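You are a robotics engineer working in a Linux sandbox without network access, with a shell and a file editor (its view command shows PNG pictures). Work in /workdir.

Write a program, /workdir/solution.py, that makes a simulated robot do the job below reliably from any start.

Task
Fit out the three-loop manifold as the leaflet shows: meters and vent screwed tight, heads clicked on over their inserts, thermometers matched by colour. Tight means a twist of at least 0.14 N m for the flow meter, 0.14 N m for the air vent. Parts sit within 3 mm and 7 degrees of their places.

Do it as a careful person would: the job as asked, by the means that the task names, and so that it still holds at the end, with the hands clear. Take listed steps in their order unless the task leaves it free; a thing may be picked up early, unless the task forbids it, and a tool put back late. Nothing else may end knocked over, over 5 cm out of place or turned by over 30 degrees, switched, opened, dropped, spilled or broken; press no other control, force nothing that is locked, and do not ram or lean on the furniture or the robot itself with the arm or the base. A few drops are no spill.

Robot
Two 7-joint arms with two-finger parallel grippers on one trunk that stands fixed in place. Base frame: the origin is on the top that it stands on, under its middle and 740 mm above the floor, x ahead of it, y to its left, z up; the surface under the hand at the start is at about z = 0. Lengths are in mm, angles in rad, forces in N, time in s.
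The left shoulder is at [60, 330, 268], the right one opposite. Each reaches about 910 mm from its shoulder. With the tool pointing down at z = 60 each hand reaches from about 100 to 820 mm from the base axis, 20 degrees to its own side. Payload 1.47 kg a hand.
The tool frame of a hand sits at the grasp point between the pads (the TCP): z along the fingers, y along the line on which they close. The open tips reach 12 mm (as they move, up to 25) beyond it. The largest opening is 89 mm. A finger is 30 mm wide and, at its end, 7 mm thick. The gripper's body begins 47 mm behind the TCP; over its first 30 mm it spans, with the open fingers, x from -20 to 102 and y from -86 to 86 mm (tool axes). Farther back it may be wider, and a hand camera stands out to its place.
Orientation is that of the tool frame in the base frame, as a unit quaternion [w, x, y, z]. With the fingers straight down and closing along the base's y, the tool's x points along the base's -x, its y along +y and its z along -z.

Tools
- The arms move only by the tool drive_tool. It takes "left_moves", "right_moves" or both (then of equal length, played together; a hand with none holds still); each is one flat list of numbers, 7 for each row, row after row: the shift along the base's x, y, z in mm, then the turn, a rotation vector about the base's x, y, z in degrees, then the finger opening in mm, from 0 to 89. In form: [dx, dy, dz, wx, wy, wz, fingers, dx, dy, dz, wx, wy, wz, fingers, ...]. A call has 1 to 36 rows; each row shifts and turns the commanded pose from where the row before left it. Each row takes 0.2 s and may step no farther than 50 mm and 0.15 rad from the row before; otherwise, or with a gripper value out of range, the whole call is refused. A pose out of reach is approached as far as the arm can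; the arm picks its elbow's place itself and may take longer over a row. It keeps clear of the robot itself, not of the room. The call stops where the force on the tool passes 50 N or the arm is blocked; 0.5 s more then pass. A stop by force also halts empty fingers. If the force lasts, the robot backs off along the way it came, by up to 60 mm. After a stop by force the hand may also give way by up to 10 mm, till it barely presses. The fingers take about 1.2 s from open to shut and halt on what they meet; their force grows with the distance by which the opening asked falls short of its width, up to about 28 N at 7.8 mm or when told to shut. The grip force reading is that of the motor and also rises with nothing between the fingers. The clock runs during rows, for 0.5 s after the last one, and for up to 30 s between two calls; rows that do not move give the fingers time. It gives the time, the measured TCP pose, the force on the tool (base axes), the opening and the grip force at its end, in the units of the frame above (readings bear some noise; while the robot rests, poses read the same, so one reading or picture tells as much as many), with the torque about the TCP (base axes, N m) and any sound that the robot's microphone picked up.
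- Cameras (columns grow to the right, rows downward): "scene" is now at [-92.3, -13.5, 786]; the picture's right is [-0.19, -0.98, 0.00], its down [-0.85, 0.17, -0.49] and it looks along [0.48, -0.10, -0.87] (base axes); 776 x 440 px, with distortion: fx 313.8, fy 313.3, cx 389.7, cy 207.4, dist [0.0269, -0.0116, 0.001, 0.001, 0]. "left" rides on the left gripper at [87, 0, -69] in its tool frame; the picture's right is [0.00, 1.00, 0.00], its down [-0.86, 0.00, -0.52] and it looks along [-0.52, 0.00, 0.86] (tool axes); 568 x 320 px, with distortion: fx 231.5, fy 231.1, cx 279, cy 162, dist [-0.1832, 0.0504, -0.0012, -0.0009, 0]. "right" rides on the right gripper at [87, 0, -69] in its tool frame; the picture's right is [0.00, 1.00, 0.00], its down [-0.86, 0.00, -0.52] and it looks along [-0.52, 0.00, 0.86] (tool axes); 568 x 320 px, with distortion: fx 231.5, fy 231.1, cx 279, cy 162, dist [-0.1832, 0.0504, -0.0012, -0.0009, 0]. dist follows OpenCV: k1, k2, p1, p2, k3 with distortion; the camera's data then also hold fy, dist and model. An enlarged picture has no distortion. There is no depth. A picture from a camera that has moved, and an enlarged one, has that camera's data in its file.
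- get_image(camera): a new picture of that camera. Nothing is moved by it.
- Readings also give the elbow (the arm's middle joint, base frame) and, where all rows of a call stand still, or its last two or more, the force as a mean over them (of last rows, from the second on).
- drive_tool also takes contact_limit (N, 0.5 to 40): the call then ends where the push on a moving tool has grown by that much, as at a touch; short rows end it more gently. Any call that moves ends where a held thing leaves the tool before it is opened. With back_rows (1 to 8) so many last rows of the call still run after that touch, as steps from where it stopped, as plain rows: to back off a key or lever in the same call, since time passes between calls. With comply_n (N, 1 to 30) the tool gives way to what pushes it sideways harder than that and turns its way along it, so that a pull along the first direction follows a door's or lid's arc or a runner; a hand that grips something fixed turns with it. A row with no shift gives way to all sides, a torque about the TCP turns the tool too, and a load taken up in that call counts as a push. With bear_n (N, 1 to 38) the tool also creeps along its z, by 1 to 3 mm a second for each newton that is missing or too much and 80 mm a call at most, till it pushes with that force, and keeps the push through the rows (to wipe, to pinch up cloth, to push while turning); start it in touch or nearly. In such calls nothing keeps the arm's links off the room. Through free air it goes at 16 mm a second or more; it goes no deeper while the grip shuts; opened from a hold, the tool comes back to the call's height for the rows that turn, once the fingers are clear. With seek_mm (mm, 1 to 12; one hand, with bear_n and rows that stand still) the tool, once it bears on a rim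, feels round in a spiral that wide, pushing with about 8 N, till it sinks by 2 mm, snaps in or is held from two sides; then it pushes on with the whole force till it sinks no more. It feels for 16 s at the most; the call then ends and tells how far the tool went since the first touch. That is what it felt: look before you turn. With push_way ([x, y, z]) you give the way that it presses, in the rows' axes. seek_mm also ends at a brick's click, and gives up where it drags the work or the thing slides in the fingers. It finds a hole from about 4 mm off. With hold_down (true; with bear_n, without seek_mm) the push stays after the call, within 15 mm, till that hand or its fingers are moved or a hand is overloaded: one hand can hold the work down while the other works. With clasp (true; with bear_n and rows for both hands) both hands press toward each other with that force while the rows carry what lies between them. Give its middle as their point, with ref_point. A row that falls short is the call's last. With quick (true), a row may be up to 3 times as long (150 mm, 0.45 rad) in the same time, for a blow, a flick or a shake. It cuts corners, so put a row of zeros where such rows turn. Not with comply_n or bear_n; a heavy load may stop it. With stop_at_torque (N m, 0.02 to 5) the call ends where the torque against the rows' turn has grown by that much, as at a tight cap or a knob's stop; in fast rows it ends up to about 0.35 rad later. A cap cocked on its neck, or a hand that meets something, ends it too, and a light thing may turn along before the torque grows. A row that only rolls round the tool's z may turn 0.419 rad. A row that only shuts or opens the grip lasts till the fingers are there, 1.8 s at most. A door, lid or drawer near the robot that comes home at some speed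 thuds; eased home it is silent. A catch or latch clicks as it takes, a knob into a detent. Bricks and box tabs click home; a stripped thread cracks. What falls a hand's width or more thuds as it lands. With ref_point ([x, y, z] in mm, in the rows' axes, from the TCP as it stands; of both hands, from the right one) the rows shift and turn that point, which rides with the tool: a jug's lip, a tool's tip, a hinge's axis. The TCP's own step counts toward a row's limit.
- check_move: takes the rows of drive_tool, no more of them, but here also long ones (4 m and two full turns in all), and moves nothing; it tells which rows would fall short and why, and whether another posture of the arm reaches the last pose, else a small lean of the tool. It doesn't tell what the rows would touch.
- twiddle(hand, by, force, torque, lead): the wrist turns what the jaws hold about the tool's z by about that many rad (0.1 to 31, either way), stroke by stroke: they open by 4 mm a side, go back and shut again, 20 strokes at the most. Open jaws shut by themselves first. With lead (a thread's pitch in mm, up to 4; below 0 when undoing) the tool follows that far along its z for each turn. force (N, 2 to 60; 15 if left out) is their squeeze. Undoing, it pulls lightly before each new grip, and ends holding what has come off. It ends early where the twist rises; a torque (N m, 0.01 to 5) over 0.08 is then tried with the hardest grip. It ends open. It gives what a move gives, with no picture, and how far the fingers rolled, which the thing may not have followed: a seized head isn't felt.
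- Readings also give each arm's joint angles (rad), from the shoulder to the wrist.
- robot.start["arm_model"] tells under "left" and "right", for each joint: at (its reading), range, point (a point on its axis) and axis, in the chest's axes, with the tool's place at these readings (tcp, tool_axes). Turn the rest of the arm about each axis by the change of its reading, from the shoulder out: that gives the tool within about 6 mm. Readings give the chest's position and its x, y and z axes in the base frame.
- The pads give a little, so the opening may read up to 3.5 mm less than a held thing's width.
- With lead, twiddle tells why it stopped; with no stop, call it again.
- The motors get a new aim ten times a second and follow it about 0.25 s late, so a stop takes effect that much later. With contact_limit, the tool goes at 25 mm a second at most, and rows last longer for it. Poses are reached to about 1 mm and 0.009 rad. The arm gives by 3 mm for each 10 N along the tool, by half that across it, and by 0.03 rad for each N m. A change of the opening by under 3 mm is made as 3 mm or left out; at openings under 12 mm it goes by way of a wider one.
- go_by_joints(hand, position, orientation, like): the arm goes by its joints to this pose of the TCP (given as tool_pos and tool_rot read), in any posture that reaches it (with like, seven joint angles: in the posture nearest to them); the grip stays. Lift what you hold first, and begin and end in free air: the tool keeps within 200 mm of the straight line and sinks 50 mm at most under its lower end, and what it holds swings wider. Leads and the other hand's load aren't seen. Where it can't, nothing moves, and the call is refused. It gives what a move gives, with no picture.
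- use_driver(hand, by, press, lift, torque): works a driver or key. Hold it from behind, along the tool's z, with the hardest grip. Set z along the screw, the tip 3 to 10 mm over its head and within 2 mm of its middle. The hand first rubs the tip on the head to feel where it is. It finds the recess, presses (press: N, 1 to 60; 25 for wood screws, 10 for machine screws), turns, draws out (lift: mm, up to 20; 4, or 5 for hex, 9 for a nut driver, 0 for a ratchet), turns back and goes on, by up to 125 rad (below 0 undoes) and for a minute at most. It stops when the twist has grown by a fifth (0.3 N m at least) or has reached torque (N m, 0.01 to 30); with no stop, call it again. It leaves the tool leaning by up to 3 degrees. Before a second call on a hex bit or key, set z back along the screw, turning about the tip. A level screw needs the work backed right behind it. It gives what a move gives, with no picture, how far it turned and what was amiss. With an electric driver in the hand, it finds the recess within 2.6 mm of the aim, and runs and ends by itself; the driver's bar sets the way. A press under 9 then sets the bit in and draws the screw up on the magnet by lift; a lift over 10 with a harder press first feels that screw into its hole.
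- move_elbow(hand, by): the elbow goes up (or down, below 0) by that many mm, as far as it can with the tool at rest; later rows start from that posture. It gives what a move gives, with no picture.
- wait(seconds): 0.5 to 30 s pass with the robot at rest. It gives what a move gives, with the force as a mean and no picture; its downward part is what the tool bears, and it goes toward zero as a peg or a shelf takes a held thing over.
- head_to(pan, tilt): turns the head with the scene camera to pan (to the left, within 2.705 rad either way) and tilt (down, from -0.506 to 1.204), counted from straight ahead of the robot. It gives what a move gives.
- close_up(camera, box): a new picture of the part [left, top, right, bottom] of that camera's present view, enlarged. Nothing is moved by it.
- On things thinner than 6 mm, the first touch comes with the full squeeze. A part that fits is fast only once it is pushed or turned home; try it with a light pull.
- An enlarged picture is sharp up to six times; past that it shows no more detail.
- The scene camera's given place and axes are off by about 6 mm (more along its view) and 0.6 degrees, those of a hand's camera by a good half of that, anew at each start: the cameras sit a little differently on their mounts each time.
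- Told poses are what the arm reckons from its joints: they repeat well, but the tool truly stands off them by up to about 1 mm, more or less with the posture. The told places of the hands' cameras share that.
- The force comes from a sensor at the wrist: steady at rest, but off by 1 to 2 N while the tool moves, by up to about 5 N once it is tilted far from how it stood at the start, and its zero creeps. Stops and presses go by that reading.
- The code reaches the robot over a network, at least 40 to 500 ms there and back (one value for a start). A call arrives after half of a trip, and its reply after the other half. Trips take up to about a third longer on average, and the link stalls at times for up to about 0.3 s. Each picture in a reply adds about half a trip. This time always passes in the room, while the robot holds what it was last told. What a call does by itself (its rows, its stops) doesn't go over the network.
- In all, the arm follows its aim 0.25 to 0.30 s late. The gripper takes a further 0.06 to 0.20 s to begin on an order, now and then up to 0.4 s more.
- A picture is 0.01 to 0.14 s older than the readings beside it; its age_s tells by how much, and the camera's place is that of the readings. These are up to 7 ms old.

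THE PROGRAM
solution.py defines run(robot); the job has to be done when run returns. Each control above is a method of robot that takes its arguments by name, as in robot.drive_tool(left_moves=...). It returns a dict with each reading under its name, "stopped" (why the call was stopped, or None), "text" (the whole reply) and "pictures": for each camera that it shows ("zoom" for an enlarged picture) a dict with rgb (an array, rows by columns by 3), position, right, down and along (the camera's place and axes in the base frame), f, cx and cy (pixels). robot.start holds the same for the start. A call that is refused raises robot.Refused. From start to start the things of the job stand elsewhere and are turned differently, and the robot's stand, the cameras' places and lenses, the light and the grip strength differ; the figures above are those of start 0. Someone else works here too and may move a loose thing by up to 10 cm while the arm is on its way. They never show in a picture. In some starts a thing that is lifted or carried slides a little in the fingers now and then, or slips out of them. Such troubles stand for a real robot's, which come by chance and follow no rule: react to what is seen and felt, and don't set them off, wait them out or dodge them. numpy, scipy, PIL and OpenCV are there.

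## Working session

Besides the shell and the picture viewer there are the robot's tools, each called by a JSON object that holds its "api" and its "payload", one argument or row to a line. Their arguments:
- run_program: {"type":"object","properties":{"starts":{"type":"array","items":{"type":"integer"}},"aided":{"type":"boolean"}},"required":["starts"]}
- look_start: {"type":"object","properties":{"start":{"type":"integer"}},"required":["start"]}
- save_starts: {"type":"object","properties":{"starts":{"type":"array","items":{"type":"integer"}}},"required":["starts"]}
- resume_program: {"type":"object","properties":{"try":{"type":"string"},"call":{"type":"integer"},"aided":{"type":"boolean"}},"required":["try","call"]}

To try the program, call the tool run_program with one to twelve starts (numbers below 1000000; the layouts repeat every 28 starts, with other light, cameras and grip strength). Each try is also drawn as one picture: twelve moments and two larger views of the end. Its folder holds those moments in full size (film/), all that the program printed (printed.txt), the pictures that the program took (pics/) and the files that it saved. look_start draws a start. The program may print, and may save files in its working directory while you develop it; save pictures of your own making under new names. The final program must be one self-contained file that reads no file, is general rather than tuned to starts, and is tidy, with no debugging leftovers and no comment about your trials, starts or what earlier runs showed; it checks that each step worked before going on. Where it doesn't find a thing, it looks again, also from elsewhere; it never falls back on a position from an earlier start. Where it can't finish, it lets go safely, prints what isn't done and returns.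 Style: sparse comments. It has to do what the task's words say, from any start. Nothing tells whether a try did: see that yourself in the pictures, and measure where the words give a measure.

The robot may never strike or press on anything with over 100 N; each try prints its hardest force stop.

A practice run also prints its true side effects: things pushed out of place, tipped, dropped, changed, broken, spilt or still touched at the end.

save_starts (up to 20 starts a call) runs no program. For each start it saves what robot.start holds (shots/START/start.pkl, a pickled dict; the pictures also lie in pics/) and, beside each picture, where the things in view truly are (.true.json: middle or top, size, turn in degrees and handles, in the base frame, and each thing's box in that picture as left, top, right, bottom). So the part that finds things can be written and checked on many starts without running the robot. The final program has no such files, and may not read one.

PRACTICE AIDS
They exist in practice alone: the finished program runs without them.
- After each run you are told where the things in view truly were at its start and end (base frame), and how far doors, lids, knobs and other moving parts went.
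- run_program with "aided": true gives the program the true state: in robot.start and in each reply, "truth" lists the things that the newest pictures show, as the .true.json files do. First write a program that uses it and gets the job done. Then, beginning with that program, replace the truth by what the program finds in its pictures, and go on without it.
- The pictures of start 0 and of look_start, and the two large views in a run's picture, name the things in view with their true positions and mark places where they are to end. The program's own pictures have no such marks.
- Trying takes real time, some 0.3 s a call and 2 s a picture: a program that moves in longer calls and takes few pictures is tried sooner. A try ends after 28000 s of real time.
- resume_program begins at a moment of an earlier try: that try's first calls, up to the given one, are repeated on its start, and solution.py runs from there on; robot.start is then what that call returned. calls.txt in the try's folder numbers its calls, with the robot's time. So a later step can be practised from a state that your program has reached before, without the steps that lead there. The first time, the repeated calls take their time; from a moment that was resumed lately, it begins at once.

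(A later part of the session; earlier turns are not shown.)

```bash
cd /workdir && cat src/9_job.py
```

```text
# ---------------------------------------------------------------- the job

TWIST, LEAD = 0.28, 1.5     # N m to which threads are tightened, mm per turn
APPROACH = 26               # height over a mouth at which a held part is measured for the last time
DETOUR = 2.5                # cost of putting a part down and taking it anew
HOPELESS = 17               # cost from which a part counts as hemmed in


def fit_hold(hold, view, p, R):
    """The hold as a view from the hand at this pose shows it; the part may have slid down between the pads.

    Fitted are its slide, its shifts across and along the pads, its twist, and the error of the camera's depth.
    """
    foot, axes = hold.part_at(p, R)
    pivot, sag = p + 12 * R[:, 2], -way_up(R)
    ways = np.stack([sag, R[:, 1], np.cross(sag, R[:, 1]), np.zeros(3), R @ GAZE], 1)

    def pose_of(x):
        twist = turn(R[:, 1] * x[3])
        return pivot + ways @ x + twist @ (foot - pivot), twist @ axes

    def fit_from(x, sigma, spans):
        return fit_edges(hold.kind.body, [view], pose_of, x, sigma, spans)

    best = fit_from(np.zeros(5), vec(1.2, 0.3, 1.0, 0.02, 2), (2.5, 1.2))
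    for enough, slides in ((0.75, (0, 6)), (0.45, (12, 18, 24))):
        if best.support < enough:
            fits = [fit_from(vec(slide, 0, 0, angle, 0), vec(4, 0.3, 1.5, 0.15, 2), (4, 2, 1.2))
                    for slide, angle in grid(slides, (-0.2, 0, 0.2))]
            best = max([best] + fits, key=lambda fit: fit.support + 0.07 * (fit is best) - 0.011 * abs(fit.x[0]))
    seen, axes = pose_of(best.x * (1, 1, 1, 1, 0))
    if best.support < 0.3 or (norm(seen - foot) < 1.5 and abs(best.x[3]) < 0.045):
        return hold
    return replace(hold, p=(p - seen) @ axes, R=axes.T @ R)


def line_up(arm, hold, foot):
    """The tool pose at which a part, held like this, stands upright with its foot at a point."""
    p, R = arm.pose
    R = between(hold.part_at(p, R)[1][:, 2], Z) @ R
    return foot + R @ hold.R.T @ hold.p, R


class Fitter:
    """Brings the parts to their ports one by one and fastens them."""

    def __init__(self, robot):
        self.bench = Bench(robot)

    def fit_out(self):
        self.bench.take_stock()
        for port in self.bench.ports:
            self.complete(port)

    def complete(self, port):
        impasses = 0
        for attempt in range(24):
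            try:
                if port.part is None:
                    self.fetch(port, attempt)
                if port.part:
                    return self.fasten(port)
            except Trouble as trouble:
                print(f"{port.kind.name}: {trouble}")
                self.recover()
                impasses += isinstance(trouble, Impasse)
                if impasses == 3:
                    break
        raise Trouble(f"the {port.kind.name} could not be fitted")

    def recover(self):
        """Leaves both hands empty and in free air."""
        for arm in self.bench.arms:
            for _ in range(3):
                with suppress(Trouble):
                    if self.still_holds(arm):
                        self.put_down(arm)
            with suppress(Trouble):
                if arm.hold:
                    self.lower(arm, arm.pose[0] * (1, 1, 0))
                arm.withdraw()
            arm.above = None

    # ------------------------------------------------------------ taking

    def fetch(self, port, attempt):
        """Brings a part nearer to its port: into it if it can be gripped for that, else to a better place."""
        part = self.bench.locate(port.kind)
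        shapes = self.bench.obstacles(part)
        direct = best_grasp(self.port_planners(part, shapes), part, side_holds(part.kind))
        aside = self.plan_aside(part, shapes) if direct.cost > DETOUR + 1 else direct
        part.failures += 1
        if min(direct.cost, aside.cost) > HOPELESS:
            self.unblock(part)
        elif direct.cost > aside.cost + DETOUR + attempt:
            self.move_aside(part, aside)
        else:
            self.take(part, direct)
            self.set_in(direct.arm, port, direct.setting)

    def port_planners(self, part, shapes):
        port = next(port for port in self.bench.ports if port.kind is part.kind and not port.is_done)
        return [Planner(arm, shapes, port_goals(port.foot(port.kind.entry))) for arm in self.bench.arms_for(port.mouth)]

    def table_planners(self, part, shapes, arms):
        """Planners for leaving a part on the table, so that it is easy to take from there to its port."""
        onward = awkwardness(self.port_planners(part, self.bench.obstacles(part)), part.kind, side_holds(part.kind))
        return [Planner(arm, shapes, table_goals(part, self.bench.free_spots(arm, part), onward)) for arm in arms]

    def plan_aside(self, part, shapes):
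        return best_grasp(self.table_planners(part, shapes, self.bench.arms_for(part.middle)), part,
                          side_holds(part.kind) + pinches(part.kind))

    def plan_slide(self, part):
        """The best way to slide a part to where it is easy to grip."""
        shapes, arms = self.bench.obstacles(part), self.bench.arms_for(part.middle)
        takers = [Planner(arm, shapes) for arm in arms]
        goals = slide_goals(shapes, part, awkwardness(takers, part.kind, side_holds(part.kind) + pinches(part.kind)))
        sliders = [Planner(arm, self.bench.cores(part), goals) for arm in arms]
        return best_grasp(sliders, part, straddles(part.kind), rolls=[0])

    def unblock(self, part):
        """Frees a part that is hemmed in: clears a neighbour away, takes it with little play, or slides it out."""
        bench = self.bench
        for other in sorted(bench.parts, key=lambda other: norm(other.middle - part.middle))[1:3]:
            if (other.failures < 3 and bench.is_wanted(other.kind)
                    and self.plan_aside(part, bench.obstacles(part, other)).cost < HOPELESS):
                grasp = self.plan_aside(other, bench.obstacles(other))
                if grasp.cost < HOPELESS:
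                    other.failures += 1
                    return self.move_aside(other, grasp)
        tight, slide = self.plan_aside(part, bench.cores(part)), self.plan_slide(part)
        if tight.cost < slide.cost:
            self.move_aside(part, tight)
        elif slide.arm:
            self.slide(part, slide)
        else:
            raise Impasse("it cannot be gripped")

    def move_aside(self, part, grasp):
        self.take(part, grasp)
        self.put_down(grasp.arm, grasp.setting)

    def slide(self, part, grasp):
        """Sets the finger tips astride a part and slides it."""
        arm, stand = grasp.arm, grasp.stand
        arm.grip(grasp.hold.width)
        arm.hover(stand)
        arm.missed.append(stand)
        arm.glide(stand.p + 12 * way_up(stand.R), stand.R, step=5, contact_limit=4)
        if arm.glide(stand.p - 6 * way_up(stand.R), step=1.2, contact_limit=3) and norm(arm.pose[0] - stand.p) < 5:
            foot, axes = grasp.hold.part_at(grasp.setting.p, grasp.setting.R)
            shift = (foot - part.p) * (1, 1, 0)
            twist = between(unit(part.axis * (1, 1, 0)), unit(axes[:, 2] * (1, 1, 0)))
            p, R = arm.pose
            arm.glide(p - 1.5 * Z)
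            arm.glide(part.p + shift + twist @ (p - part.p) - 2 * Z, twist @ R, step=3, contact_limit=10)
            self.bench.parts.remove(part)
            self.bench.parts.append(replace(part, p=part.p + shift, axis=twist @ part.axis))
        arm.withdraw()

    def take(self, part, grasp):
        bench, arm, hold, stand = self.bench, grasp.arm, grasp.hold, grasp.stand
        arm.grip(grasp.opening)
        arm.hover(stand)
        shapes = bench.obstacles(part)
        seen = refine(part, [arm.view(part.middle, 55)], shapes)
        shift = (seen.middle - part.middle) @ stand.R[:, 1]
        if (seen.score < 0.25 and part.failures < 3) or abs(shift) > 4:
            raise Trouble("it is no longer where it was")
        target = stand.p + stand.R[:, 1] * shift * (seen.score > 0.4) * 0.7
        arm.glide(target + stand.rise * (way_up(stand.R) + arm.lean), stand.R)
        if arm.glide(target, step=3, contact_limit=4) and norm(arm.pose[0] - target) > 2.5:
            arm.missed.append(stand)
            raise Trouble("the fingers met something on their way down")
        gap = arm.grip(0)
        if not (hold.width - 4 < gap < hold.width + 2 if hold.is_firm else gap > 8):
            arm.missed += [stand] * (gap > 2.5)
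            arm.grip(max(grasp.opening, gap + 4))
            raise Trouble(f"the fingers shut to {gap:.0f} mm, not on the part as planned")
        p, R = arm.pose
        miss = (p - stand.p) @ R * (1, 0, 1)
        arm.hold = replace(hold, p=hold.p + hold.R @ miss)
        bench.parts.remove(part)
        if distance(bench.holders, part.p + 3 * part.axis, 1) > 0:
            self.ease_out(arm, part, shapes)
        arm.withdraw()

    def ease_out(self, arm, part, shapes):
        """Slides a gripped part out from under what overhangs it."""
        p, R = arm.pose
        fingers = hand_balls(arm.gap)[::2]
        slides, _ = ways_out(shapes, part, np.hstack([carried(fingers, p, R), fingers[:, 3:]]), 1.5)
        for slide in slides[:6]:
            pose = slid(p[None], part.middle, slide[None])[0, 0] + 3 * Z, spin(2, slide[2]) @ R
            if not slide.any():
                break
            if arm.can_drive(arm.rows_to(*pose)):
                arm.glide(*pose, step=3, contact_limit=8)
                break

    # ------------------------------------------------------------ carrying and putting

    def still_holds(self, arm):
        if arm.hold and arm.gap < arm.hold.width - 4:
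            self.bench.link.call("wait", seconds=1)
            if arm.gap < 2.5:
                self.bench.last_seen[arm.hold.kind] = arm.pose[0]
                arm.hold = None
            else:
                arm.hold = replace(arm.hold, width=arm.gap, is_firm=False)
        return arm.hold is not None

    def measure_hold(self, arm):
        """Checks how the part sits in the fingers; tells how far its foot has strayed from what was thought."""
        if not self.still_holds(arm):
            raise Trouble("it slipped out of the fingers")
        before = self.held_part(arm)
        if arm.hold.is_firm:
            arm.hold = fit_hold(arm.hold, arm.view(before.middle, 45), *arm.pose)
        return norm(self.held_part(arm).p - before.p)

    def held_part(self, arm):
        foot, axes = arm.hold.part_at(*arm.pose)
        return Part(arm.hold.kind, foot, axes[:, 2], CREDIBLE + 0.2)

    def carry(self, arm, goals, stand):
        """Brings the held part over the stand, or else over the best of the goals that the arm gets to."""
        for _ in range(4):
            stand = stand or Planner(arm, self.bench.obstacles(), goals).setting(arm.hold)
            if stand.p is None:
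                break
            with suppress(Trouble):
                arm.hover(stand)
                return stand
            self.measure_hold(arm)
            stand = None
        raise Trouble("it cannot be brought to its place as it is held")

    def let_go(self, arm):
        arm.hold = None
        arm.grip(min(arm.gap + RELEASE, WIDEST))

    def lower(self, arm, target):
        """Lowers the held part until it bears on something, and leaves it there."""
        arm.above = arm.above or arm.pose[0][2]
        arm.glide(target, step=2, contact_limit=3)
        if self.still_holds(arm):
            self.bench.parts.append(self.held_part(arm))
            self.let_go(arm)
        arm.withdraw()

    def put_down(self, arm, stand=None):
        arm.withdraw()
        if self.measure_hold(arm) > 4:
            stand = None
        planner, = self.table_planners(self.held_part(arm), self.bench.obstacles(), [arm])
        stand = self.carry(arm, planner.goals, stand)
        arm.glide(stand.p + 22 * way_up(stand.R), stand.R, step=10, contact_limit=5)
        self.lower(arm, stand.p - 20 * way_up(stand.R))

    def set_in(self, arm, port, stand):
        """Puts the held part into the mouth of its port and lets go."""
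        kind, goals = port.kind, port_goals(port.foot(port.kind.entry))
        self.carry(arm, goals, stand if self.measure_hold(arm) < 4 else None)
        for _ in range(4):
            if not arm.hold.is_firm:
                break
            stopped = arm.glide(*line_up(arm, arm.hold, port.foot(-APPROACH)), step=10, contact_limit=5)
            if self.measure_hold(arm) > 4:
                self.carry(arm, goals, None)
            elif not stopped and self.enter(arm, port):
                if kind is INSERT:
                    arm.press(22, self.held_part(arm).p[2] - port.foot(kind.seat + 1)[2])
                port.fill(kind.entry)
                self.let_go(arm)
                return arm.withdraw()
        raise Trouble("it does not go into the port")

    def enter(self, arm, port):
        """Lowers the held part into the mouth, feeling round for it if need be; tells whether it is in."""
        def is_in():
            return arm.gap < 2.5 or port.mouth[2] - self.held_part(arm).p[2] > port.kind.caught

        arm.glide(*line_up(arm, arm.hold, port.foot(4 - APPROACH)), step=3)
        arm.glide(arm.pose[0] - (APPROACH + port.kind.entry) * Z, step=1.8, contact_limit=3)
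        arm.push(9, 7)
        if not is_in():
            arm.drive(arm.rows_to(arm.pose[0]) * 4, seek_mm=5, bear_n=6, push_way=[0, 0, -1])
        return is_in()

    # ------------------------------------------------------------ fastening

    def come_over(self, port):
        """Brings a hand over the part in a port; gives its arm and the way in which it is to touch the part."""
        bench, kind = self.bench, port.kind
        goals = port_goals(port.foot(kind.seat))
        ways = [(top_hold(kind), touches(kind)[0])] if kind in (METER, VENT) else [(t, t) for t in touches(kind)]
        for _ in range(4):
            planners = [Planner(arm, bench.obstacles(port.part), goals) for arm in bench.arms_for(port.mouth)]
            choices = [(planner.setting(hold), planner.arm, touch) for planner in planners for hold, touch in ways]
            stand, arm, touch = min(choices, key=lambda way: way[0].cost + 0.7 * way[1].is_parked + way[2].cost)
            if stand.p is None:
                break
            with suppress(Trouble):
                arm.grip(touch.width)
                arm.hover(stand)
                return arm, touch
        raise Trouble("no hand gets over its port")

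    def feel(self, arm, port, touch):
        """Sets the finger tips on the part in a port; tells how far it stands above its seat."""
        seated, R = line_up(arm, touch, port.foot(port.kind.seat))
        above = seated + (port.kind.seat + 10) * Z
        if arm.pose[0][2] < above[2] - 3:
            arm.glide(vec(*arm.pose[0][:2], above[2]), step=8)
        arm.glide(above, R, step=12, contact_limit=4)
        arm.grip(touch.width)
        arm.glide(seated - 6 * Z, step=1.5, contact_limit=2.5)
        excess = arm.pose[0][2] - seated[2]
        if excess < -4:
            port.part = None
            self.bench.last_seen[port.kind] = port.mouth
            raise Trouble("it is not in its port")
        port.fill(port.kind.seat - excess)
        return excess

    def screw(self, arm, port):
        """Turns the part in a port until it is tight."""
        hold = top_hold(port.kind)
        arm.glide(arm.pose[0] + 7 * Z)
        arm.grip(hold.width + 13)
        target = port.part.p + hold.p
        if arm.glide(target, step=3, contact_limit=4) and norm(arm.pose[0] - target) > 2.5:
            raise Trouble("the fingers do not get round it")
        for _ in range(4):
            reply = self.bench.link.call("twiddle", hand=arm.hand, by=25, force=15, torque=TWIST, lead=LEAD)
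            arm.opening = arm.gap
            if "rose to the torque" in reply["text"]:
                return
        raise Trouble("it does not get tight")

    def fasten(self, port):
        """Screws or presses the part in a port home, and feels that it is."""
        arm, touch = self.come_over(port)
        excess = self.feel(arm, port, touch)
        if port.kind in (METER, VENT):
            self.screw(arm, port)
            excess = self.feel(arm, port, touch)
        else:
            is_fast = port.kind is not HEAD
            for force in (34, 43) if port.kind in (INSERT, HEAD) else (6, 12):
                if excess > 1.2 or not is_fast:
                    is_fast |= arm.press(force, excess + 3)
                    excess = self.feel(arm, port, touch)
        arm.withdraw()
        if excess > 2:
            raise Trouble(f"it stands {excess:.0f} mm above its seat")
        port.is_done = True


def run(robot):
    fitter = Fitter(robot)
    try:
        fitter.fit_out()
    except Trouble as trouble:
        print(f"Stopped: {trouble}")
        fitter.recover()
    for arm in fitter.bench.arms:
        with suppress(Trouble):
            arm.park()
    missing = [kind.name for k, (kind, _) in enumerate(PORTS)
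               if not fitter.bench.ports or not fitter.bench.ports[k].is_done]
    print("Not done: " + ", ".join(missing) if missing else "The manifold is fitted out.")
```

```bash
cd /workdir && cat src/8_plan.py
```

```text
# ---------------------------------------------------------------- choosing grasps

STEEPEST = rad(67)
AZIMUTHS = rad(np.arange(0, 360, 15))
RELEASE = 9
MARGINS = (1.3, 2.5, 4.5, 7.0)      # choices for the play of each finger on its way down


@dataclass(eq=False)
class Hold:
    """A part between the pads: the tool's pose in the part's frame."""
    kind: Kind
    p: np.ndarray
    R: np.ndarray
    width: float
    cost: float = 0.0
    is_firm: bool = True

    def part_at(self, p, R):
        """The part's pose when the tool has this one."""
        return p - R @ self.R.T @ self.p, R @ self.R.T

    @property
    def balls(self):
        body = self.kind.body
        balls = np.array([(0, 0, z, r + 1) for z0, z1, r, *_ in body.tiers
                          for z in np.linspace(z0 + 3, z1 - 3, int((z1 - z0) / 14) + 2)])
        return np.hstack([(balls[:, :3] - self.p) @ self.R, balls[:, 3:]])


@cache
def side_holds(kind):
    """Ways to hold a part across its axis."""
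    found = []
    for rank, (z0, z1, r) in enumerate(kind.grips):
        tip, balls = tip_reach(2 * r), hand_balls(2 * r + 3.2)
        line = Z * np.linspace(z0, z1, 30)[:, None]
        anchors = np.linspace(z0, z1, 7)[1::2] if z1 - z0 > 20 else [(z0 + z1) / 2]
        leans = rad([0, 15, 28, 37, 45, 53, 62, 76, 90, 105, 120, 135, 150, 165, 180])
        for lean, flip, anchor, across, depth in grid(leans, (0, np.pi), anchors, (-9, -4.5, 0, 4.5, 9), (2, 5, 9, 15)):
            R = spin(1, lean) @ DOWN @ spin(2, flip)
            p = Z * anchor - R @ vec(across, 0, tip - depth)
            x, _, z = ((line - p) @ R).T
            inset = np.min([15 - np.abs(x), tip - z, z - tip + PAD_LENGTH], 0)
            length = (z1 - z0) * (inset > 1.5).mean()
            if length > 6 and (distance(kind.body.shapes, carried(balls, p, R), 50) - balls[:, 3]).min() > 1.3:
                cost = 0.08 * max(min(z1 - z0, 20) - length, 0) + 0.1 * max(8 - inset.max(), 0) + 0.01 * abs(across)
                found.append(Hold(kind, p, R, 2 * r, cost + 1.5 * rank))
    return found


@cache
def pinches(kind):
    """Ways to pinch a lying part askew or by its ends; they serve to move it aside."""
    found = []
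    middle = Z * kind.body.length / 2
    skin = kind.body.surface(1.0) - middle
    for skew in rad([angle for angle in range(10, 360, 10) if angle != 180]):
        R = spin(1, np.pi / 2) @ DOWN @ spin(2, skew)
        x, y, z = (skin @ R).T
        ends = [(x[end], z[end]) for end in (y < y.min() + 1.2, y > y.max() - 1.2)]
        width = 2 * round(np.ptp(y) / 2)
        for across, depth in grid(np.arange(-16, 17, 4), (0, 3, 7, 11)):
            insets = [np.minimum(15 - np.abs(x + across), depth + 1 - z) for x, z in ends]
            touches = [x[inset > 2.5] for (x, _), inset in zip(ends, insets)]
            if all(map(len, touches)):
                askew = np.abs(touches[0][:, None] - touches[1]).min() / width
                cost = 1.0 + 3 * askew + 0.2 * max(8 - min(map(max, insets)), 0)
                if askew < 0.45:
                    p = middle - R @ vec(across, -(y.min() + y.max()) / 2, tip_reach(width) - depth)
                    found.append(Hold(kind, p, R, width, cost, is_firm=False))
    return found


@cache
def straddles(kind):
    """Ways to set the finger tips astride a lying part, or else shut on top of it; they serve to slide it."""
    found = []
    z0, z1, r = kind.grips[0]
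    leans, anchors = rad([-50, -35, -22, -10, 0, 10, 22, 35, 50]), np.linspace(z0, z1, 5)[1:4]
    for gap, skews, cost in ((1.2 * r, (0, 180), 0.0), (0.0, range(0, 360, 15), 2.0)):
        for lean, skew, anchor in grid(leans, rad(skews), anchors):
            R = spin(1, np.pi / 2) @ DOWN @ spin(2, skew) @ spin(1, lean)
            edge = vec(-15 * np.sign(lean), 0, tip_reach(gap))
            p = vec(np.sqrt(r ** 2 - gap ** 2 / 4), 0, anchor) - R @ edge
            found.append(Hold(kind, p, R, gap, cost + abs(lean), is_firm=False))
    return found


@cache
def touches(kind):
    """Ways to set the finger tips on top of a part: upright, or else leaning on their edge."""
    opening, top = (8, 26) if kind is INSERT else (0, kind.body.length)
    found = [Hold(kind, Z * (top + tip_reach(opening)), DOWN, opening)]
    for lean, flip in grid(rad([20, 32, 42]), (0, np.pi)):
        R = spin(1, lean) @ DOWN @ spin(2, flip)
        edge = vec(-15 * np.sign(R[2, 0]), 0, tip_reach(opening))
        found.append(Hold(kind, Z * top - R @ edge, R, opening, 2.0))
    return found


def top_hold(kind):
    """The way to hold a part from above, for screwing it."""
    low, high, radius = kind.grips[0]
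    return Hold(kind, Z * (max(low + 1, high - 24) + tip_reach(2 * radius)), DOWN, 2 * radius)


def way_up(R):
    """The way in which a tool rises without moving across its pads."""
    return unit(Z - R[..., 2:, 1] * R[..., 1])


def leeway(shapes, p, R, openings, rises=(0,)):
    """The clearance of the hand at tool poses (n) over these finger openings and heights above them."""
    balls = np.vstack([hand_balls(opening)[:None if k == 0 else -24] for k, opening in enumerate(openings)])
    centres = carried(balls, p, R)
    up = way_up(R)[:, None]
    return np.min([clearance(shapes, centres + rise * up, balls[:, 3], 8) for rise in rises], 0)


@dataclass
class Stand:
    """A tool pose at the work, and the posture above it from which the hand goes straight there."""
    p: np.ndarray
    R: np.ndarray
    rise: float
    q: np.ndarray
    cost: float


@dataclass
class Grasp:
    """How an arm takes a part, and where it lets go of it."""
    cost: float
    arm: Arm = None
    hold: Hold = None
    opening: float = 0.0
    stand: Stand = None
    setting: Stand = None


@dataclass
class Goals:
    """Poses in which a part may be left; onward(place, axis) tells how awkward it then is to go on."""
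    places: np.ndarray
    turns: np.ndarray
    costs: np.ndarray
    onward: Callable = None


class Planner:
    """Finds how one arm takes a part and, if there are goals, sets it down at one of them."""

    def __init__(self, arm, shapes, goals=None):
        self.arm, self.shapes, self.goals = arm, shapes + TRUNK, goals
        self.reaches, self.settings = {}, {}

    def stand(self, p, R, rise):
        key = tuple((p / 25).round()), tuple(R.round(2).ravel())
        if key not in self.reaches:
            low, cost = self.arm.posture(p, R, pull=0.01)
            high = None if low is None else self.arm.posture(p + rise * way_up(R), R, near=low, pull=2.0)[0]
            cost += self.arm.doubt(p, R) + 0.004 * max(norm(p - self.arm.shoulder) - 600, 0)
            self.reaches[key] = cost if high is not None and np.abs(high - low).max() < 0.7 else np.inf, low
        cost, low = self.reaches[key]
        return Stand(p, R, rise, low, cost)

    def setting(self, hold):
        """The best stand for letting go of a part that is held like this."""
        if hold not in self.settings:
            places, turns, onward = self.goals.places, self.goals.turns, self.goals.onward
            p, R = places + turns @ hold.p, turns @ hold.R
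            tilts = np.arccos(np.clip(-R[:, 2, 2], -1, 1))
            rows = np.flatnonzero((tilts < STEEPEST + 0.1) & (np.abs(R[:, 2, 1]) < 0.3))
            room = leeway(self.shapes, p[rows], R[rows], (hold.width + RELEASE, hold.width), (0, 14, 35))
            costs = self.goals.costs[rows] + 0.12 * (8 - room) + 0.5 * tilts[rows] ** 2
            best = Stand(None, None, 0, None, np.inf)
            for k in np.argsort(costs):
                if room[k] > 1.5 and costs[k] < best.cost - 0.2:
                    stand = self.stand(p[rows[k]], R[rows[k]], max(70, 125 - p[rows[k], 2]))
                    stand.cost += costs[k]
                    if onward and stand.cost < best.cost:
                        stand.cost += onward(places[rows[k]], turns[rows[k], :, 2])
                    best = min(best, stand, key=lambda choice: choice.cost)
            self.settings[hold] = best
        return self.settings[hold]

    def grasp(self, part, holds, rolls):
        """The best way to take a part by one of these holds; after failures other ways get their chance."""
        turns = part.R @ spin(2, rolls)
        usable = [hold for hold in holds
                  if not self.goals or ((self.goals.turns @ hold.R)[:, 2, 2] < -np.cos(STEEPEST)).any()]
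        if not usable or norm(part.middle - self.arm.shoulder) > 820:
            return Grasp(np.inf)
        which = np.repeat(np.arange(len(usable)), len(turns))
        p = np.concatenate([part.p + turns @ hold.p for hold in usable])
        R = np.concatenate([turns @ hold.R for hold in usable])
        widths = np.array([hold.width for hold in usable])[which]
        tilts, slopes = np.arccos(np.clip(-R[:, 2, 2], -1, 1)), np.abs(R[:, 2, 1])
        costs = np.array([hold.cost for hold in usable])[which] + 0.5 * tilts ** 2 + 2.5 * slopes
        costs += 0.5 * min(part.failures, 3) * DICE.random(len(costs))
        lowest = p[:, 2] + tip_reach(widths) * R[:, 2, 2] - 15.5 * np.abs(R[:, 2, 0]) - (widths / 2 + 9) * slopes
        rows = np.flatnonzero((tilts < STEEPEST) & (slopes < 0.53) & (lowest > 1.5))
        rows = rows[np.argsort(costs[rows])]
        near = [shape for shape in self.shapes if shape.distance(part.middle[None])[0] < 300]
        best = Grasp(np.inf)
        for start in range(0, len(rows), 400):
            chunk = rows[start:start + 400]
            if costs[chunk[0]] + 1.0 > best.cost:
                break
            slack, openings = np.zeros(len(chunk)), np.zeros(len(chunk))
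            for width in np.unique(widths[chunk]):
                for lesser, margin in zip((0,) + MARGINS, MARGINS):
                    ok = np.flatnonzero((widths[chunk] == width) & (slack >= lesser))
                    opening = width + 2 * margin
                    room = leeway(near, p[chunk[ok]], R[chunk[ok]], (opening, width))
                    ok, room = ok[room > 1], room[room > 1]
                    above = leeway(near + part.shapes, p[chunk[ok]], R[chunk[ok]], (opening,), (12, 28, 50))
                    room = np.minimum(np.minimum(room, above), margin)
                    better = room > slack[ok] - 0.3
                    slack[ok[better]], openings[ok[better]] = room[better], opening
            totals = costs[chunk] + 0.11 * np.maximum(5.5 - slack, 0) ** 2
            for k in np.argsort(totals):
                if slack[k] > 1 and totals[k] + 1.0 < best.cost:
                    row, hold = chunk[k], usable[which[chunk[k]]]
                    stand = self.stand(p[row], R[row], max(55, 85 - lowest[row]))
                    total = totals[k] + stand.cost
                    setting = self.setting(hold) if self.goals and total < best.cost else None
                    total += setting.cost if setting else 0
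                    if total < best.cost:
                        best = Grasp(total, self.arm, hold, openings[k], stand, setting)
        return best


def best_grasp(planners, part, holds, rolls=AZIMUTHS):
    grasps = [planner.grasp(part, holds, rolls) for planner in planners]
    return min(grasps, key=lambda grasp: grasp.cost, default=Grasp(np.inf))


def awkwardness(planners, kind, holds):
    """Gives the function that tells how hard it is for the planners to take a part from a pose."""
    @cache
    def cost(*pose):
        return np.clip(best_grasp(planners, Part(kind, vec(*pose[:3]), unit(vec(*pose[3:]))), holds).cost - 3, 0, 8)

    return lambda place, axis: cost(*place.round(1), *axis.round(3))


def port_goals(foot):
    return Goals(np.tile(foot, (len(AZIMUTHS), 1)), spin(2, AZIMUTHS), np.zeros(len(AZIMUTHS)))


def table_goals(part, spots, onward):
    """Poses in which a part lies or stands at these spots; on its head only if it is so already."""
    body = part.kind.body
    tilts = rad([90, 0, max(part.kind.tilts)] if part.axis[2] < -0.5 else [90, 0])
    rank, azimuth, tilt = grid(np.arange(len(spots)), AZIMUTHS[::3], tilts).T
    turns = spin(2, azimuth) @ spin(1, -tilt)
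    axes = turns[:, :, 2]
    middles = spots[rank.astype(int)] * (1, 1, 0) + body.rest_height(axes[:, 2])[:, None] * Z
    wobble = {HEAD: 0.5, INSERT: 1.5}.get(part.kind, 5)
    return Goals(middles - axes * body.length / 2, turns, 0.15 * rank + wobble * (tilt == 0), onward)


def slid(points, pivot, slides):
    """Where points (n, 3) come to by slides (m, 3): shifts along x and y, and a turn about the pivot."""
    return carried(points - pivot, pivot + slides * (1, 1, 0), spin(2, slides[:, 2]))


def ways_out(shapes, part, hand, wanted):
    """Slides that give a part and the hand's balls the wanted room for being lifted, the best first, with costs."""
    skin = part.p + part.kind.body.surface(7.0) @ part.R.T
    balls = np.vstack([np.pad(skin, ((0, 0), (0, 1))), hand])
    near = [shape for shape in shapes if shape.distance(part.middle[None])[0] < 160]

    def lack(slides, rise, wanted):
        return wanted - clearance(near, slid(balls[:, :3], part.middle, slides) + rise * Z, balls[:, 3], wanted)

    def blockage(slides):
        return np.mean([lack(slides, rise, wanted) for rise in (14, 24, 36, 50, 64)], 0)

    slides = np.zeros((1, 3))
    if blockage(slides)[0] > 0.3:
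        slides = grid(np.arange(-36, 37, 4), np.arange(-36, 37, 4), rad(np.arange(-60, 61, 15)))
        least = lack(0 * slides[:1], 3, 0.5) + 1
        for share in (1, 0.5, 0.25, 0.75):
            slides = slides[lack(share * slides, 3, 0.5) < least]
    costs = blockage(slides) + 0.02 * norm(slides[:, :2], axis=1) + 0.5 * np.abs(slides[:, 2])
    order = np.argsort(costs)
    return slides[order], costs[order]


def slide_goals(shapes, part, onward):
    """Poses with more room round them to which a part can be slid."""
    slides, costs = ways_out(shapes, part, np.zeros((0, 4)), 30)
    chosen = []
    for k, slide in enumerate(slides * (1, 1, 25)):
        if len(chosen) < 16 and all(norm(slide - other) > 9 for other in [0, *slides[chosen] * (1, 1, 25)]):
            chosen.append(k)
    places = slid(part.p[None], part.middle, slides[chosen])[:, 0]
    return Goals(places, spin(2, slides[chosen, 2]) @ part.R, 0.3 * costs[chosen], onward)
```

```bash
cd /workdir && ls runs | tail -14 && grep -n -i -E "vent|ease|stopped" runs/037_start65/log.txt | head -60 | cut -c1-220
```

```text
035_start54
036_start36
037_start36
037_start42
037_start49
037_start50
037_start51
037_start52
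037_start53
037_start58
037_start64
037_start65
037_start72
037_start92
64: 202.8 #108     drive r [0.0, 0.0, -31.5, 0.0, 0.0, 0.0] {'contact_limit': 3} -> [348.2, -108.2, 114.6] gap 27.6 F [-0.1, -0.1, 1.5] ['stopped in row 18 (right hand): the force on the tool changed by as much as was as
65: 204.4 #109     drive r [0.0, 0.0, -9.0, 0.0, 0.0, 0.0] {'contact_limit': 7, 'comply_n': 1.5} -> [348.2, -108.2, 114.6] gap 27.6 F [-0.4, -0.3, 1.5] ['stopped in row 3 (right hand): the force on the tool changed by as
75: 221.5 #117     drive r [0.2, 0.1, -26.1, 0.0, 0.0, 0.0] {'contact_limit': 2.5} -> [336.1, -130.6, 175.4] gap 0.0 F [-0.5, 0.2, 1.2] ['stopped in row 13 (right hand): the force on the tool changed by as much as was as
81: 319.8 #122     twidd r  {'by': 25, 'force': 15, 'torque': 0.28, 'lead': 1.5} -> [335.9, -129.2, 121.9] gap 41.7 F [-0.1, 0.3, 0.1] ['fingers rolled: 1.431', 'strokes: 3', 'stopped: the twist at the wrist rose to the 
86: 329.5 #126     drive r [-0.0, 0.2, -25.7, 0.0, 0.0, 0.0] {'contact_limit': 2.5} -> [336.5, -130.3, 170.9] gap 0.0 F [-0.5, 0.1, 0.8] ['stopped in row 16 (right hand): the force on the tool changed by as much as was a
113: 392.1 #156     drive r [-0.4, -0.1, -41.9, 0.0, 0.0, 0.0] {'contact_limit': 3} -> [87.6, 84.3, 33.2] gap 27.9 F [0.0, 0.4, 0.2] ['stopped in row 14 (right hand): the force on the tool changed by as much as was asked
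143: 508.2 #204     drive r [0.0, 0.0, -31.5, 0.0, 0.0, 0.0] {'contact_limit': 3} -> [353.9, -194.3, 117.9] gap 27.9 F [0.0, 0.2, 0.2] ['stopped in row 16 (right hand): the force on the tool changed by as much as was ask
144: 509.6 #205     drive r [0.0, 0.0, -9.0, 0.0, 0.0, 0.0] {'contact_limit': 7, 'comply_n': 1.5} -> [353.9, -194.3, 117.9] gap 27.9 F [-0.4, 0.2, 0.6] ['stopped in row 3 (right hand): the force on the tool changed by as
154: 524.6 #213     drive r [0.4, -0.3, -26.3, 0.0, 0.0, 0.0] {'contact_limit': 2.5} -> [336.0, -194.9, 175.7] gap 0.0 F [-0.3, -0.1, 0.3] ['stopped in row 13 (right hand): the force on the tool changed by as much as was
160: 621.1 #218     twidd r  {'by': 25, 'force': 15, 'torque': 0.28, 'lead': 1.5} -> [336.6, -194.1, 121.2] gap 41.7 F [0.0, 0.0, -0.1] ['fingers rolled: 0.524', 'strokes: 2', 'stopped: the twist at the wrist rose to the
165: 631.1 #222     drive r [-0.3, 0.2, -26.0, 0.0, 0.0, 0.0] {'contact_limit': 2.5} -> [337.0, -195.5, 171.0] gap 0.0 F [-0.3, 0.0, 0.5] ['stopped in row 16 (right hand): the force on the tool changed by as much as was 
194: 682.5 #251     drive r [0.0, 0.0, -31.5, 0.0, 0.0, 0.0] {'contact_limit': 3} -> [336.6, -260.2, 127.1] gap 27.9 F [0.2, 0.7, 0.4] ['stopped in row 17 (right hand): the force on the tool changed by as much as was ask
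195: 684.1 #252     drive r [0.0, 0.0, -9.0, 0.0, 0.0, 0.0] {'contact_limit': 7, 'comply_n': 1.5} -> [336.6, -260.2, 127.1] gap 27.9 F [-0.1, 0.7, 0.7] ['stopped in row 4 (right hand): the force on the tool changed by as
205: 699.2 #260     drive r [-0.6, 0.1, -26.3, 0.0, 0.0, 0.0] {'contact_limit': 2.5} -> [336.6, -260.0, 175.4] gap 0.0 F [-0.1, 0.6, 0.2] ['stopped in row 12 (right hand): the force on the tool changed by as much as was 
211: 795.5 #265     twidd r  {'by': 25, 'force': 15, 'torque': 0.28, 'lead': 1.5} -> [335.8, -259.3, 122.7] gap 41.1 F [0.2, 0.6, 0.0] ['fingers rolled: 0.349', 'strokes: 2', 'stopped: the twist at the wrist rose to the 
216: 805.3 #269     drive r [-0.5, 0.1, -25.9, 0.0, 0.0, 0.0] {'contact_limit': 2.5} -> [336.7, -260.5, 170.9] gap 0.0 F [0.0, 0.4, 0.4] ['stopped in row 16 (right hand): the force on the tool changed by as much as was a
219: 807.0 #270 FETCH air vent 0
220: 807.0 #270 SEARCH air vent
224: 812.7 #274        air vent [286.0, -277.0, 16.0] tilt 90 sc 0.60 n1 rest1 err [0.8, -3.5, -14.0] Ttilt 84
228: 821.8 #281        air vent [286.0, -272.0, 28.0] tilt 89 sc 0.56 n2 rest1 err [0.9, 0.6, -2.0] Ttilt 84
229: 821.8 #281 PLAN fetch air vent 1798 cost inf 0.6s plan_281_20
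230: 821.8 #281 PLAN plan_aside air vent 2254 cost 3.7 13.4s 
231: 821.8 #281 TAKE air vent [286.0, -272.0, 28.0] tilt 89 sc 0.56 n2 rest1 err [0.9, 0.6, -2.0] Ttilt 84 arm left cost 3.7 w 52 firm False open 61.0 at [290.1, -271.2, 50.2] tilt 1 set [102.8, -119.1, 38.3] tilt 0
236: 866.0 #295 LAST air vent [283.0, -273.0, 28.0] tilt 89 sc 0.36 n0 rest1 err [-1.5, -0.1, -2.0] Ttilt 84 shift [-2.4, -0.7, 0.0] last_295_21
240: 878.2 #300     drive l [-0.2, -26.8, 3.0, 0.0, 0.0, 15.0] {'contact_limit': 8} -> [290.1, -278.5, 51.5] gap 50.7 F [-1.1, 1.5, 0.7] ['stopped in row 5 (left hand): the force on the tool changed by as much as was ask
241: 880.1 #301     drive l [-0.2, 0.8, 55.8, 0.0, 0.0, 0.0] {'contact_limit': 15} -> [290.1, -277.7, 60.6] gap 50.7 F [-0.9, 0.2, -0.8] ['stopped in row 3 (left hand): the force on the tool changed by as much as was ask
242: 880.1 #301 !! take the left hand did not get up: stopped in row 3 (left hand): the force on the tool changed by as much as was asked
243: 880.1 #301 !! fetch the left hand did not get up: stopped in row 3 (left hand): the force on the tool changed by as much as was asked
246: 881.7 #302     drive l [-0.1, 0.7, 46.7, 0.0, 0.0, 0.0] {'contact_limit': 15} -> [290.7, -277.9, 62.5] gap 50.7 F [-0.9, 1.0, -0.5] ['stopped in row 2 (left hand): the force on the tool changed by as much as was ask
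247: 881.7 #302 !! put_down the left hand did not get up: stopped in row 2 (left hand): the force on the tool changed by as much as was asked
249: 883.8 #303     drive l [-0.1, 0.7, 44.8, 0.0, 0.0, 0.0] {'contact_limit': 15} -> [289.3, -275.1, 73.9] gap 44.1 F [-5.3, 14.8, 5.4] ['stopped in row 4 (left hand): the force on the tool changed by as much as was ask
250: 883.8 #303 !! put_down the left hand did not get up: stopped in row 4 (left hand): the force on the tool changed by as much as was asked
252: 887.6 #305     drive l [0.1, -0.4, 32.4, 0.0, 0.0, 0.0] {'contact_limit': 15} -> [288.7, -266.2, 80.0] gap 26.1 F [-3.8, 9.1, 7.3] ['stopped in row 3 (left hand): the force on the tool changed by as much as was aske
253: 887.6 #305 !! put_down the left hand did not get up: stopped in row 3 (left hand): the force on the tool changed by as much as was asked
254: 889.0 #306     drive l [0.0, 0.0, -80.0, 0.0, 0.0, 0.0] {'contact_limit': 3} -> [288.5, -266.1, 82.0] gap 24.9 F [-3.0, 7.1, 3.7] ['stopped in row 2 (left hand): the force on the tool changed by as much as was asked
258: 895.4 #309 FETCH air vent 1
263: 921.6 #321 SEARCH air vent
266: 926.5 #325        air vent [281.0, -265.0, 28.0] tilt 49 sc 0.32 n1 rest0 err [-1.7, 3.1, -10.3] Ttilt 42
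269: 931.9 #329        air vent [284.0, -262.0, 30.0] tilt 0 sc 0.38 n1 rest1 err [0.8, 6.1, -8.0] Ttilt 42
272: 935.5 #332        air vent [284.0, -264.0, 16.0] tilt 90 sc 0.41 n1 rest1 err [0.8, 4.2, -22.0] Ttilt 42
276: 942.3 #338 SEARCH air vent
279: 945.2 #341        air vent [285.0, -273.0, 27.0] tilt 95 sc 0.47 n1 rest0 err [1.7, -4.6, -11.5] Ttilt 42
283: 952.3 #347 SEARCH air vent
288: 958.2 #353        air vent [284.0, -267.0, 40.0] tilt 110 sc 0.50 n1 rest0 err [0.9, 0.5, 1.9] Ttilt 42
292: 964.8 #359 SEARCH air vent
295: 968.7 #362        air vent [284.0, -268.0, 24.0] tilt 118 sc 0.41 n1 rest0 err [0.7, -0.1, -13.6] Ttilt 42
299: 976.8 #369 SEARCH air vent
302: 980.7 #372        air vent [285.0, -269.0, 31.0] tilt 137 sc 0.49 n1 rest0 err [1.6, -0.6, -6.8] Ttilt 42
306: 986.3 #378 !! fetch no air vent is to be found
308: 986.3 #378 FETCH air vent 2
309: 986.3 #378 SEARCH air vent
318: 997.9 #390        air vent [286.0, -265.0, 28.0] tilt 90 sc 0.35 n1 rest1 err [3.3, 2.9, -10.0] Ttilt 42
323:1003.5 #396        air vent [285.0, -268.0, 28.0] tilt 90 sc 0.33 n1 rest1 err [1.6, 0.1, -10.0] Ttilt 42
326:1006.1 #399        air vent [284.0, -269.0, 28.0] tilt 90 sc 0.32 n1 rest1 err [0.5, -1.1, -10.0] Ttilt 42
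329:1008.8 #402        air vent [284.0, -268.0, 29.0] tilt 109 sc 0.37 n1 rest0 err [0.7, -0.1, -8.8] Ttilt 42
332:1011.7 #405        air vent [284.0, -271.0, 30.0] tilt 45 sc 0.65 n1 rest0 err [1.3, -2.7, -8.1] Ttilt 42
336:1017.7 #411 SEARCH air vent
339:1021.4 #414        air vent [284.0, -268.0, 28.0] tilt 127 sc 0.40 n1 rest0 err [0.5, -0.3, -10.0] Ttilt 42
342:1024.5 #417        air vent [285.0, -271.0, 16.0] tilt 90 sc 0.32 n1 rest1 err [2.2, -3.3, -22.0] Ttilt 42
347:1030.2 #423        air vent [284.0, -268.0, 36.0] tilt 65 sc 0.34 n1 rest0 err [0.6, -0.4, -2.5] Ttilt 42
```

```bash
cd /workdir && cat src/4_body.py && cat dev/ed.py && cat dev/sum.py
```

```text
# ---------------------------------------------------------------- the robot's body

SHOULDERS = {"left": vec(60, 330, 268), "right": vec(60, -330, 268)}
JOINT_SIGNS = {"left": vec(-1, 1, -1, 1, -1, 1, -1), "right": np.ones(7)}
JOINT_LOW = vec(-2.7, -1.6, -1.8, 0.45, -2.4, 0.3, -2.9)
JOINT_HIGH = vec(2.7, 1.9, 1.8, 3.05, 2.4, 2.6, 2.9)
LINKS = np.array([[0, 0, 0], [0, 0, 293], [52.5, 0, 0], [-77.5, 0, 342.5], [0, 0, 0], [-76, 0, 97], [0, 0, 149.8]])
FLANGE_TO_TOOL = vec(-1, -1, 1)
LENS, GAZE = vec(87, 0, -69), unit(vec(-0.517, 0, 0.856))
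PAD_LENGTH, WIDEST = 39.0, 89.0

# Balls that cover the arm: link, place in the link's frame, radius. The first three are the upper arm.
ARM_BALLS = np.array([[1, 0, 0, 100, 75], [1, 0, 0, 190, 75], [3, 0, 0, 0, 90], [3, -50, 0, 75, 70],
                      [3, -77, 0, 145, 58], [3, -77, 0, 210, 58], [3, -77, 0, 275, 62], [3, -77, 0, 342, 68],
                      [5, -76, 0, 0, 52], [5, -76, 0, 50, 46]])
TRUNK = [rod((0, 0, 0), (0, 0, 55), 62), box((-60, 27), (-35, 35), (0, 130)), rod((-8, 0, 130), (-140, 0, 640), 28),
         rod((-130, 0, 660), (-130, 0, 860), 90)]
for _shoulder in SHOULDERS.values():
    TRUNK += [rod(_shoulder * (1, 1, 0), _shoulder - 95 * Z, 68), rod(_shoulder - 95 * Z, _shoulder + 50 * Z, 84)]


def link_frames(hand, q):
    """Origins and axes of the seven links and, last, of the tool, for joint angles (..., 7)."""
    q = np.asarray(q, float) * JOINT_SIGNS[hand]
    p, R = np.broadcast_to(SHOULDERS[hand], q.shape[:-1] + (3,)), np.eye(3)
    frames = []
    for k, link in enumerate(LINKS):
        R = R @ spin(2 - k % 2, q[..., k])
        frames.append((p, R))
        p = p + R @ link
    return frames + [(p, R * FLANGE_TO_TOOL)]


def postures(hand, p, R):
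    """Joint angles that reach a tool pose, sampled along the arm's spare freedom."""
    q7 = np.linspace(JOINT_LOW[6], JOINT_HIGH[6], 160)
    R6 = (R * FLANGE_TO_TOOL) @ spin(2, -q7)
    wrist = p - R[:, 2] * LINKS[6, 2] - R6 @ LINKS[5] - SHOULDERS[hand]
    upper, fore = LINKS[1] + LINKS[2], LINKS[3]
    bend = ((wrist ** 2).sum(1) - upper @ upper - fore @ fore) / (2 * norm(upper) * norm(fore))
    q4 = np.arccos(np.clip(bend, -1, 1)) + np.arctan2(upper[0], upper[2]) - np.arctan2(fore[0], fore[2])
    R4 = spin(1, q4)

    def split(v, axis):
        along = (v * axis).sum(1)
        rest = v - along[:, None] * axis
        return along, norm(rest, axis=1) + 1e-9, unit(rest)

    inner, outer = unit(upper + R4 @ fore), unit(wrist)
    fore_along, fore_across, fore_side = split(R4[:, :, 2], inner)
    hinge_along, hinge_across, hinge_side = split(R6[:, :, 1], outer)
    swivel = -fore_along * hinge_along / (fore_across * hinge_across)
    valid = (np.abs(bend) < 1) & (np.abs(swivel) < 1)
    swivel = np.clip(swivel, -1, 1)[:, None]
    found = []
    for way in (1, -1):
        side = swivel * hinge_side + way * np.sqrt(1 - swivel ** 2) * np.cross(outer, hinge_side)
        R3 = (np.stack([outer, side, np.cross(outer, side)], -1)
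              @ np.stack([inner, fore_side, np.cross(inner, fore_side)], -2))
        M = (R3 @ R4).transpose(0, 2, 1) @ R6
        q5, q6 = np.arctan2(-M[:, 0, 1], M[:, 1, 1]), np.arctan2(-M[:, 2, 0], M[:, 2, 2])
        for flip in (1, -1):
            q1 = np.arctan2(flip * R3[:, 1, 2], flip * R3[:, 0, 2])
            q2 = flip * np.arccos(np.clip(R3[:, 2, 2], -1, 1))
            q3 = np.arctan2(flip * R3[:, 2, 1], -flip * R3[:, 2, 0])
            found.append((np.stack([q1, q2, q3, q4, q5, q6, q7], 1) * JOINT_SIGNS[hand])[valid])
    q = np.vstack(found)
    return q[((q >= JOINT_LOW) & (q <= JOINT_HIGH)).all(1)]


def strain(q):
    """How far postures are from an easy one with the elbow up."""
    cramped = np.maximum(0.35 - np.minimum(q - JOINT_LOW, JOINT_HIGH - q), 0)
    folded_over = np.maximum(q[..., 1], 0) * np.maximum(q[..., 3] - 2.2, 0)
    return q ** 2 @ vec(0.03, 0, 0.5, 0, 0.3, 0, 0.04) + 3 * (cramped ** 2).sum(-1) + 3 * folded_over


def tip_reach(opening):
    """How far the finger tips lie beyond the TCP."""
    return np.sqrt(55 ** 2 - (opening / 2 - 9) ** 2) - 30.04


def hand_balls(opening):
    """Balls (x, y, z, radius) in the tool frame that cover the gripper; the bulky ones with some room."""
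    y, z = opening / 2, tip_reach(opening)
    pivot, joint = vec(0, 35, -91), vec(0, y + 26, z - 61)
    elbow = pivot + turn(X * (0.70 - np.arcsin((y - 9) / 55))) @ vec(0, 47, 24)
    finger = [(x, y + 3.5, z - back, 3.5) for x in (-12, -6, 0, 6, 12) for back in (3.5, 9, 15, 22, 29, 35.5)]
    finger += [(x, y + out, z - 0.5, 0.5) for x in (-15, 15) for out in (0.5, 6.5)]
    finger += [(x, y + 9, z - back, 4.5) for x in (-4, 4) for back in (11, 18, 25, 32, 39)]
    finger += [(x, y + 11, z - 46, 9) for x in (-7, 7)]
    finger += [(*place + x * X, 11) for x in (-6, 6) for place in (joint, elbow, (elbow + pivot) / 2)]
    finger = np.array(finger)
    body = [(x, side, -60, 14) for x in (-11, 11) for side in (-38, -19, 0, 19, 38)]
    body += [(0, side, back, r) for back, r in ((-80, 29), (-105, 36), (-135, 42)) for side in (r - 56, 0, 56 - r)]
    body += [(0, 0, -175, 45), (-42, 0, -100, 25), (95, 0, -83, 25), (50, 0, -113, 13), (70, 0, -101, 13)]
    return np.vstack([finger, finger * (1, -1, 1, 1), body])


def arm_balls(hand, q):
    """Centres (..., n, 3) and radii of the balls that cover the arm."""
    frames = link_frames(hand, q)
    centres = [frames[link][0] + frames[link][1] @ place for link, place in zip(ARM_BALLS[:, 0], ARM_BALLS[:, 1:4])]
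    return np.stack(centres, -2), ARM_BALLS[:, 4]


def carried(balls, p, R):
    """Where balls in the tool frame are at tool poses p (..., 3), R (..., 3, 3)."""
    return p[..., None, :] + balls[:, :3] @ np.swapaxes(R, -1, -2)


def clearance(shapes, centres, radii, limit):
    """The least gap between balls (..., n) and the shapes or the table, capped at limit."""
    gaps = centres[..., 2] - radii
    for group in (radii < 12, radii >= 12):
        if group.any():
            reach = distance(shapes, centres[..., group, :], limit + radii[group].max()) - radii[group]
            gaps[..., group] = np.minimum(gaps[..., group], reach)
    return np.minimum(gaps.min(-1), limit)


def finger_shapes(opening):
    """What the fingers hide from their own camera, in the tool frame."""
    y, z = opening / 2, tip_reach(opening)
    return [shape for side in (1, -1) for shape in (
        box((-15.5, 15.5), (side * y, side * (y + 7)), (z - PAD_LENGTH, z)),
        box((-8, 8), (side * y, side * (y + 13.5)), (z - 45, z - 7)),
        box((-15, 15), (side * (y + 2), side * (y + 36)), (-80, z - 39)))]
def rep(a,b):
    global s
    assert s.count(a)==1,(s.count(a),a); s=s.replace(a,b)
def cut(a,b,new):
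    global s
    i=s.index(a); j=s.index(b,i); s=s[:i]+new+s[j:]
def op(n):
    global s,f
    f='/workdir/src/'+n+'.py' if '/' not in n else n; s=open(f).read()
def cl(): open(f,'w').write(s)
import sys,glob,re
for d in sorted(glob.glob(f'/workdir/runs/{sys.argv[1]}_*'),key=lambda d:int(d.split('start')[1])):
    if len(sys.argv)>2 and d.split('start')[1] not in sys.argv[2:]: continue
    T=open(d+'/log.txt').read().split('\n'); out=[]; last=None
    for n,l in enumerate(T,1):
        m=re.match(r' *([\d.]+) #(\d+) +(.*)',l)
        if not m: continue
        b=m[3]
        k=None
        if b.startswith('!!') and b.split()[1] in('fetch','fasten','put_down'): k=b[3:70]
        elif b.startswith(('SEARCH','UNBLOCK')): k=b[:22]
        elif 'passed its' in b: k='FORCE '+b[:60]
        elif 'left the tool' in b: k='SLIP'
        elif 'heard' in b and 'snap' not in b: k=re.search(r"heard[^']*",b)[0]
        elif 'seek_mm' in b: k='SEEK'
        elif 'go_by' in b: k='GOBY'
        elif b.startswith('HOLD ') and 'dfoot [0.0, 0.0, 0.0]' not in b: k='SLID '+re.search(r'dfoot .*? dang [\d.]+',b)[0]
        if k and k!=last: out.append(f'{n}:{k}')
        if k: last=k
    c=lambda w: sum(w in l for l in T)
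    print(d.split('/')[-1],f"take {c(' TAKE ')} put {c('PUT_DOWN')} noway {c('!! travel')}",' | '.join(out)[:int(1500 if len(sys.argv)>2 else 600)])
```

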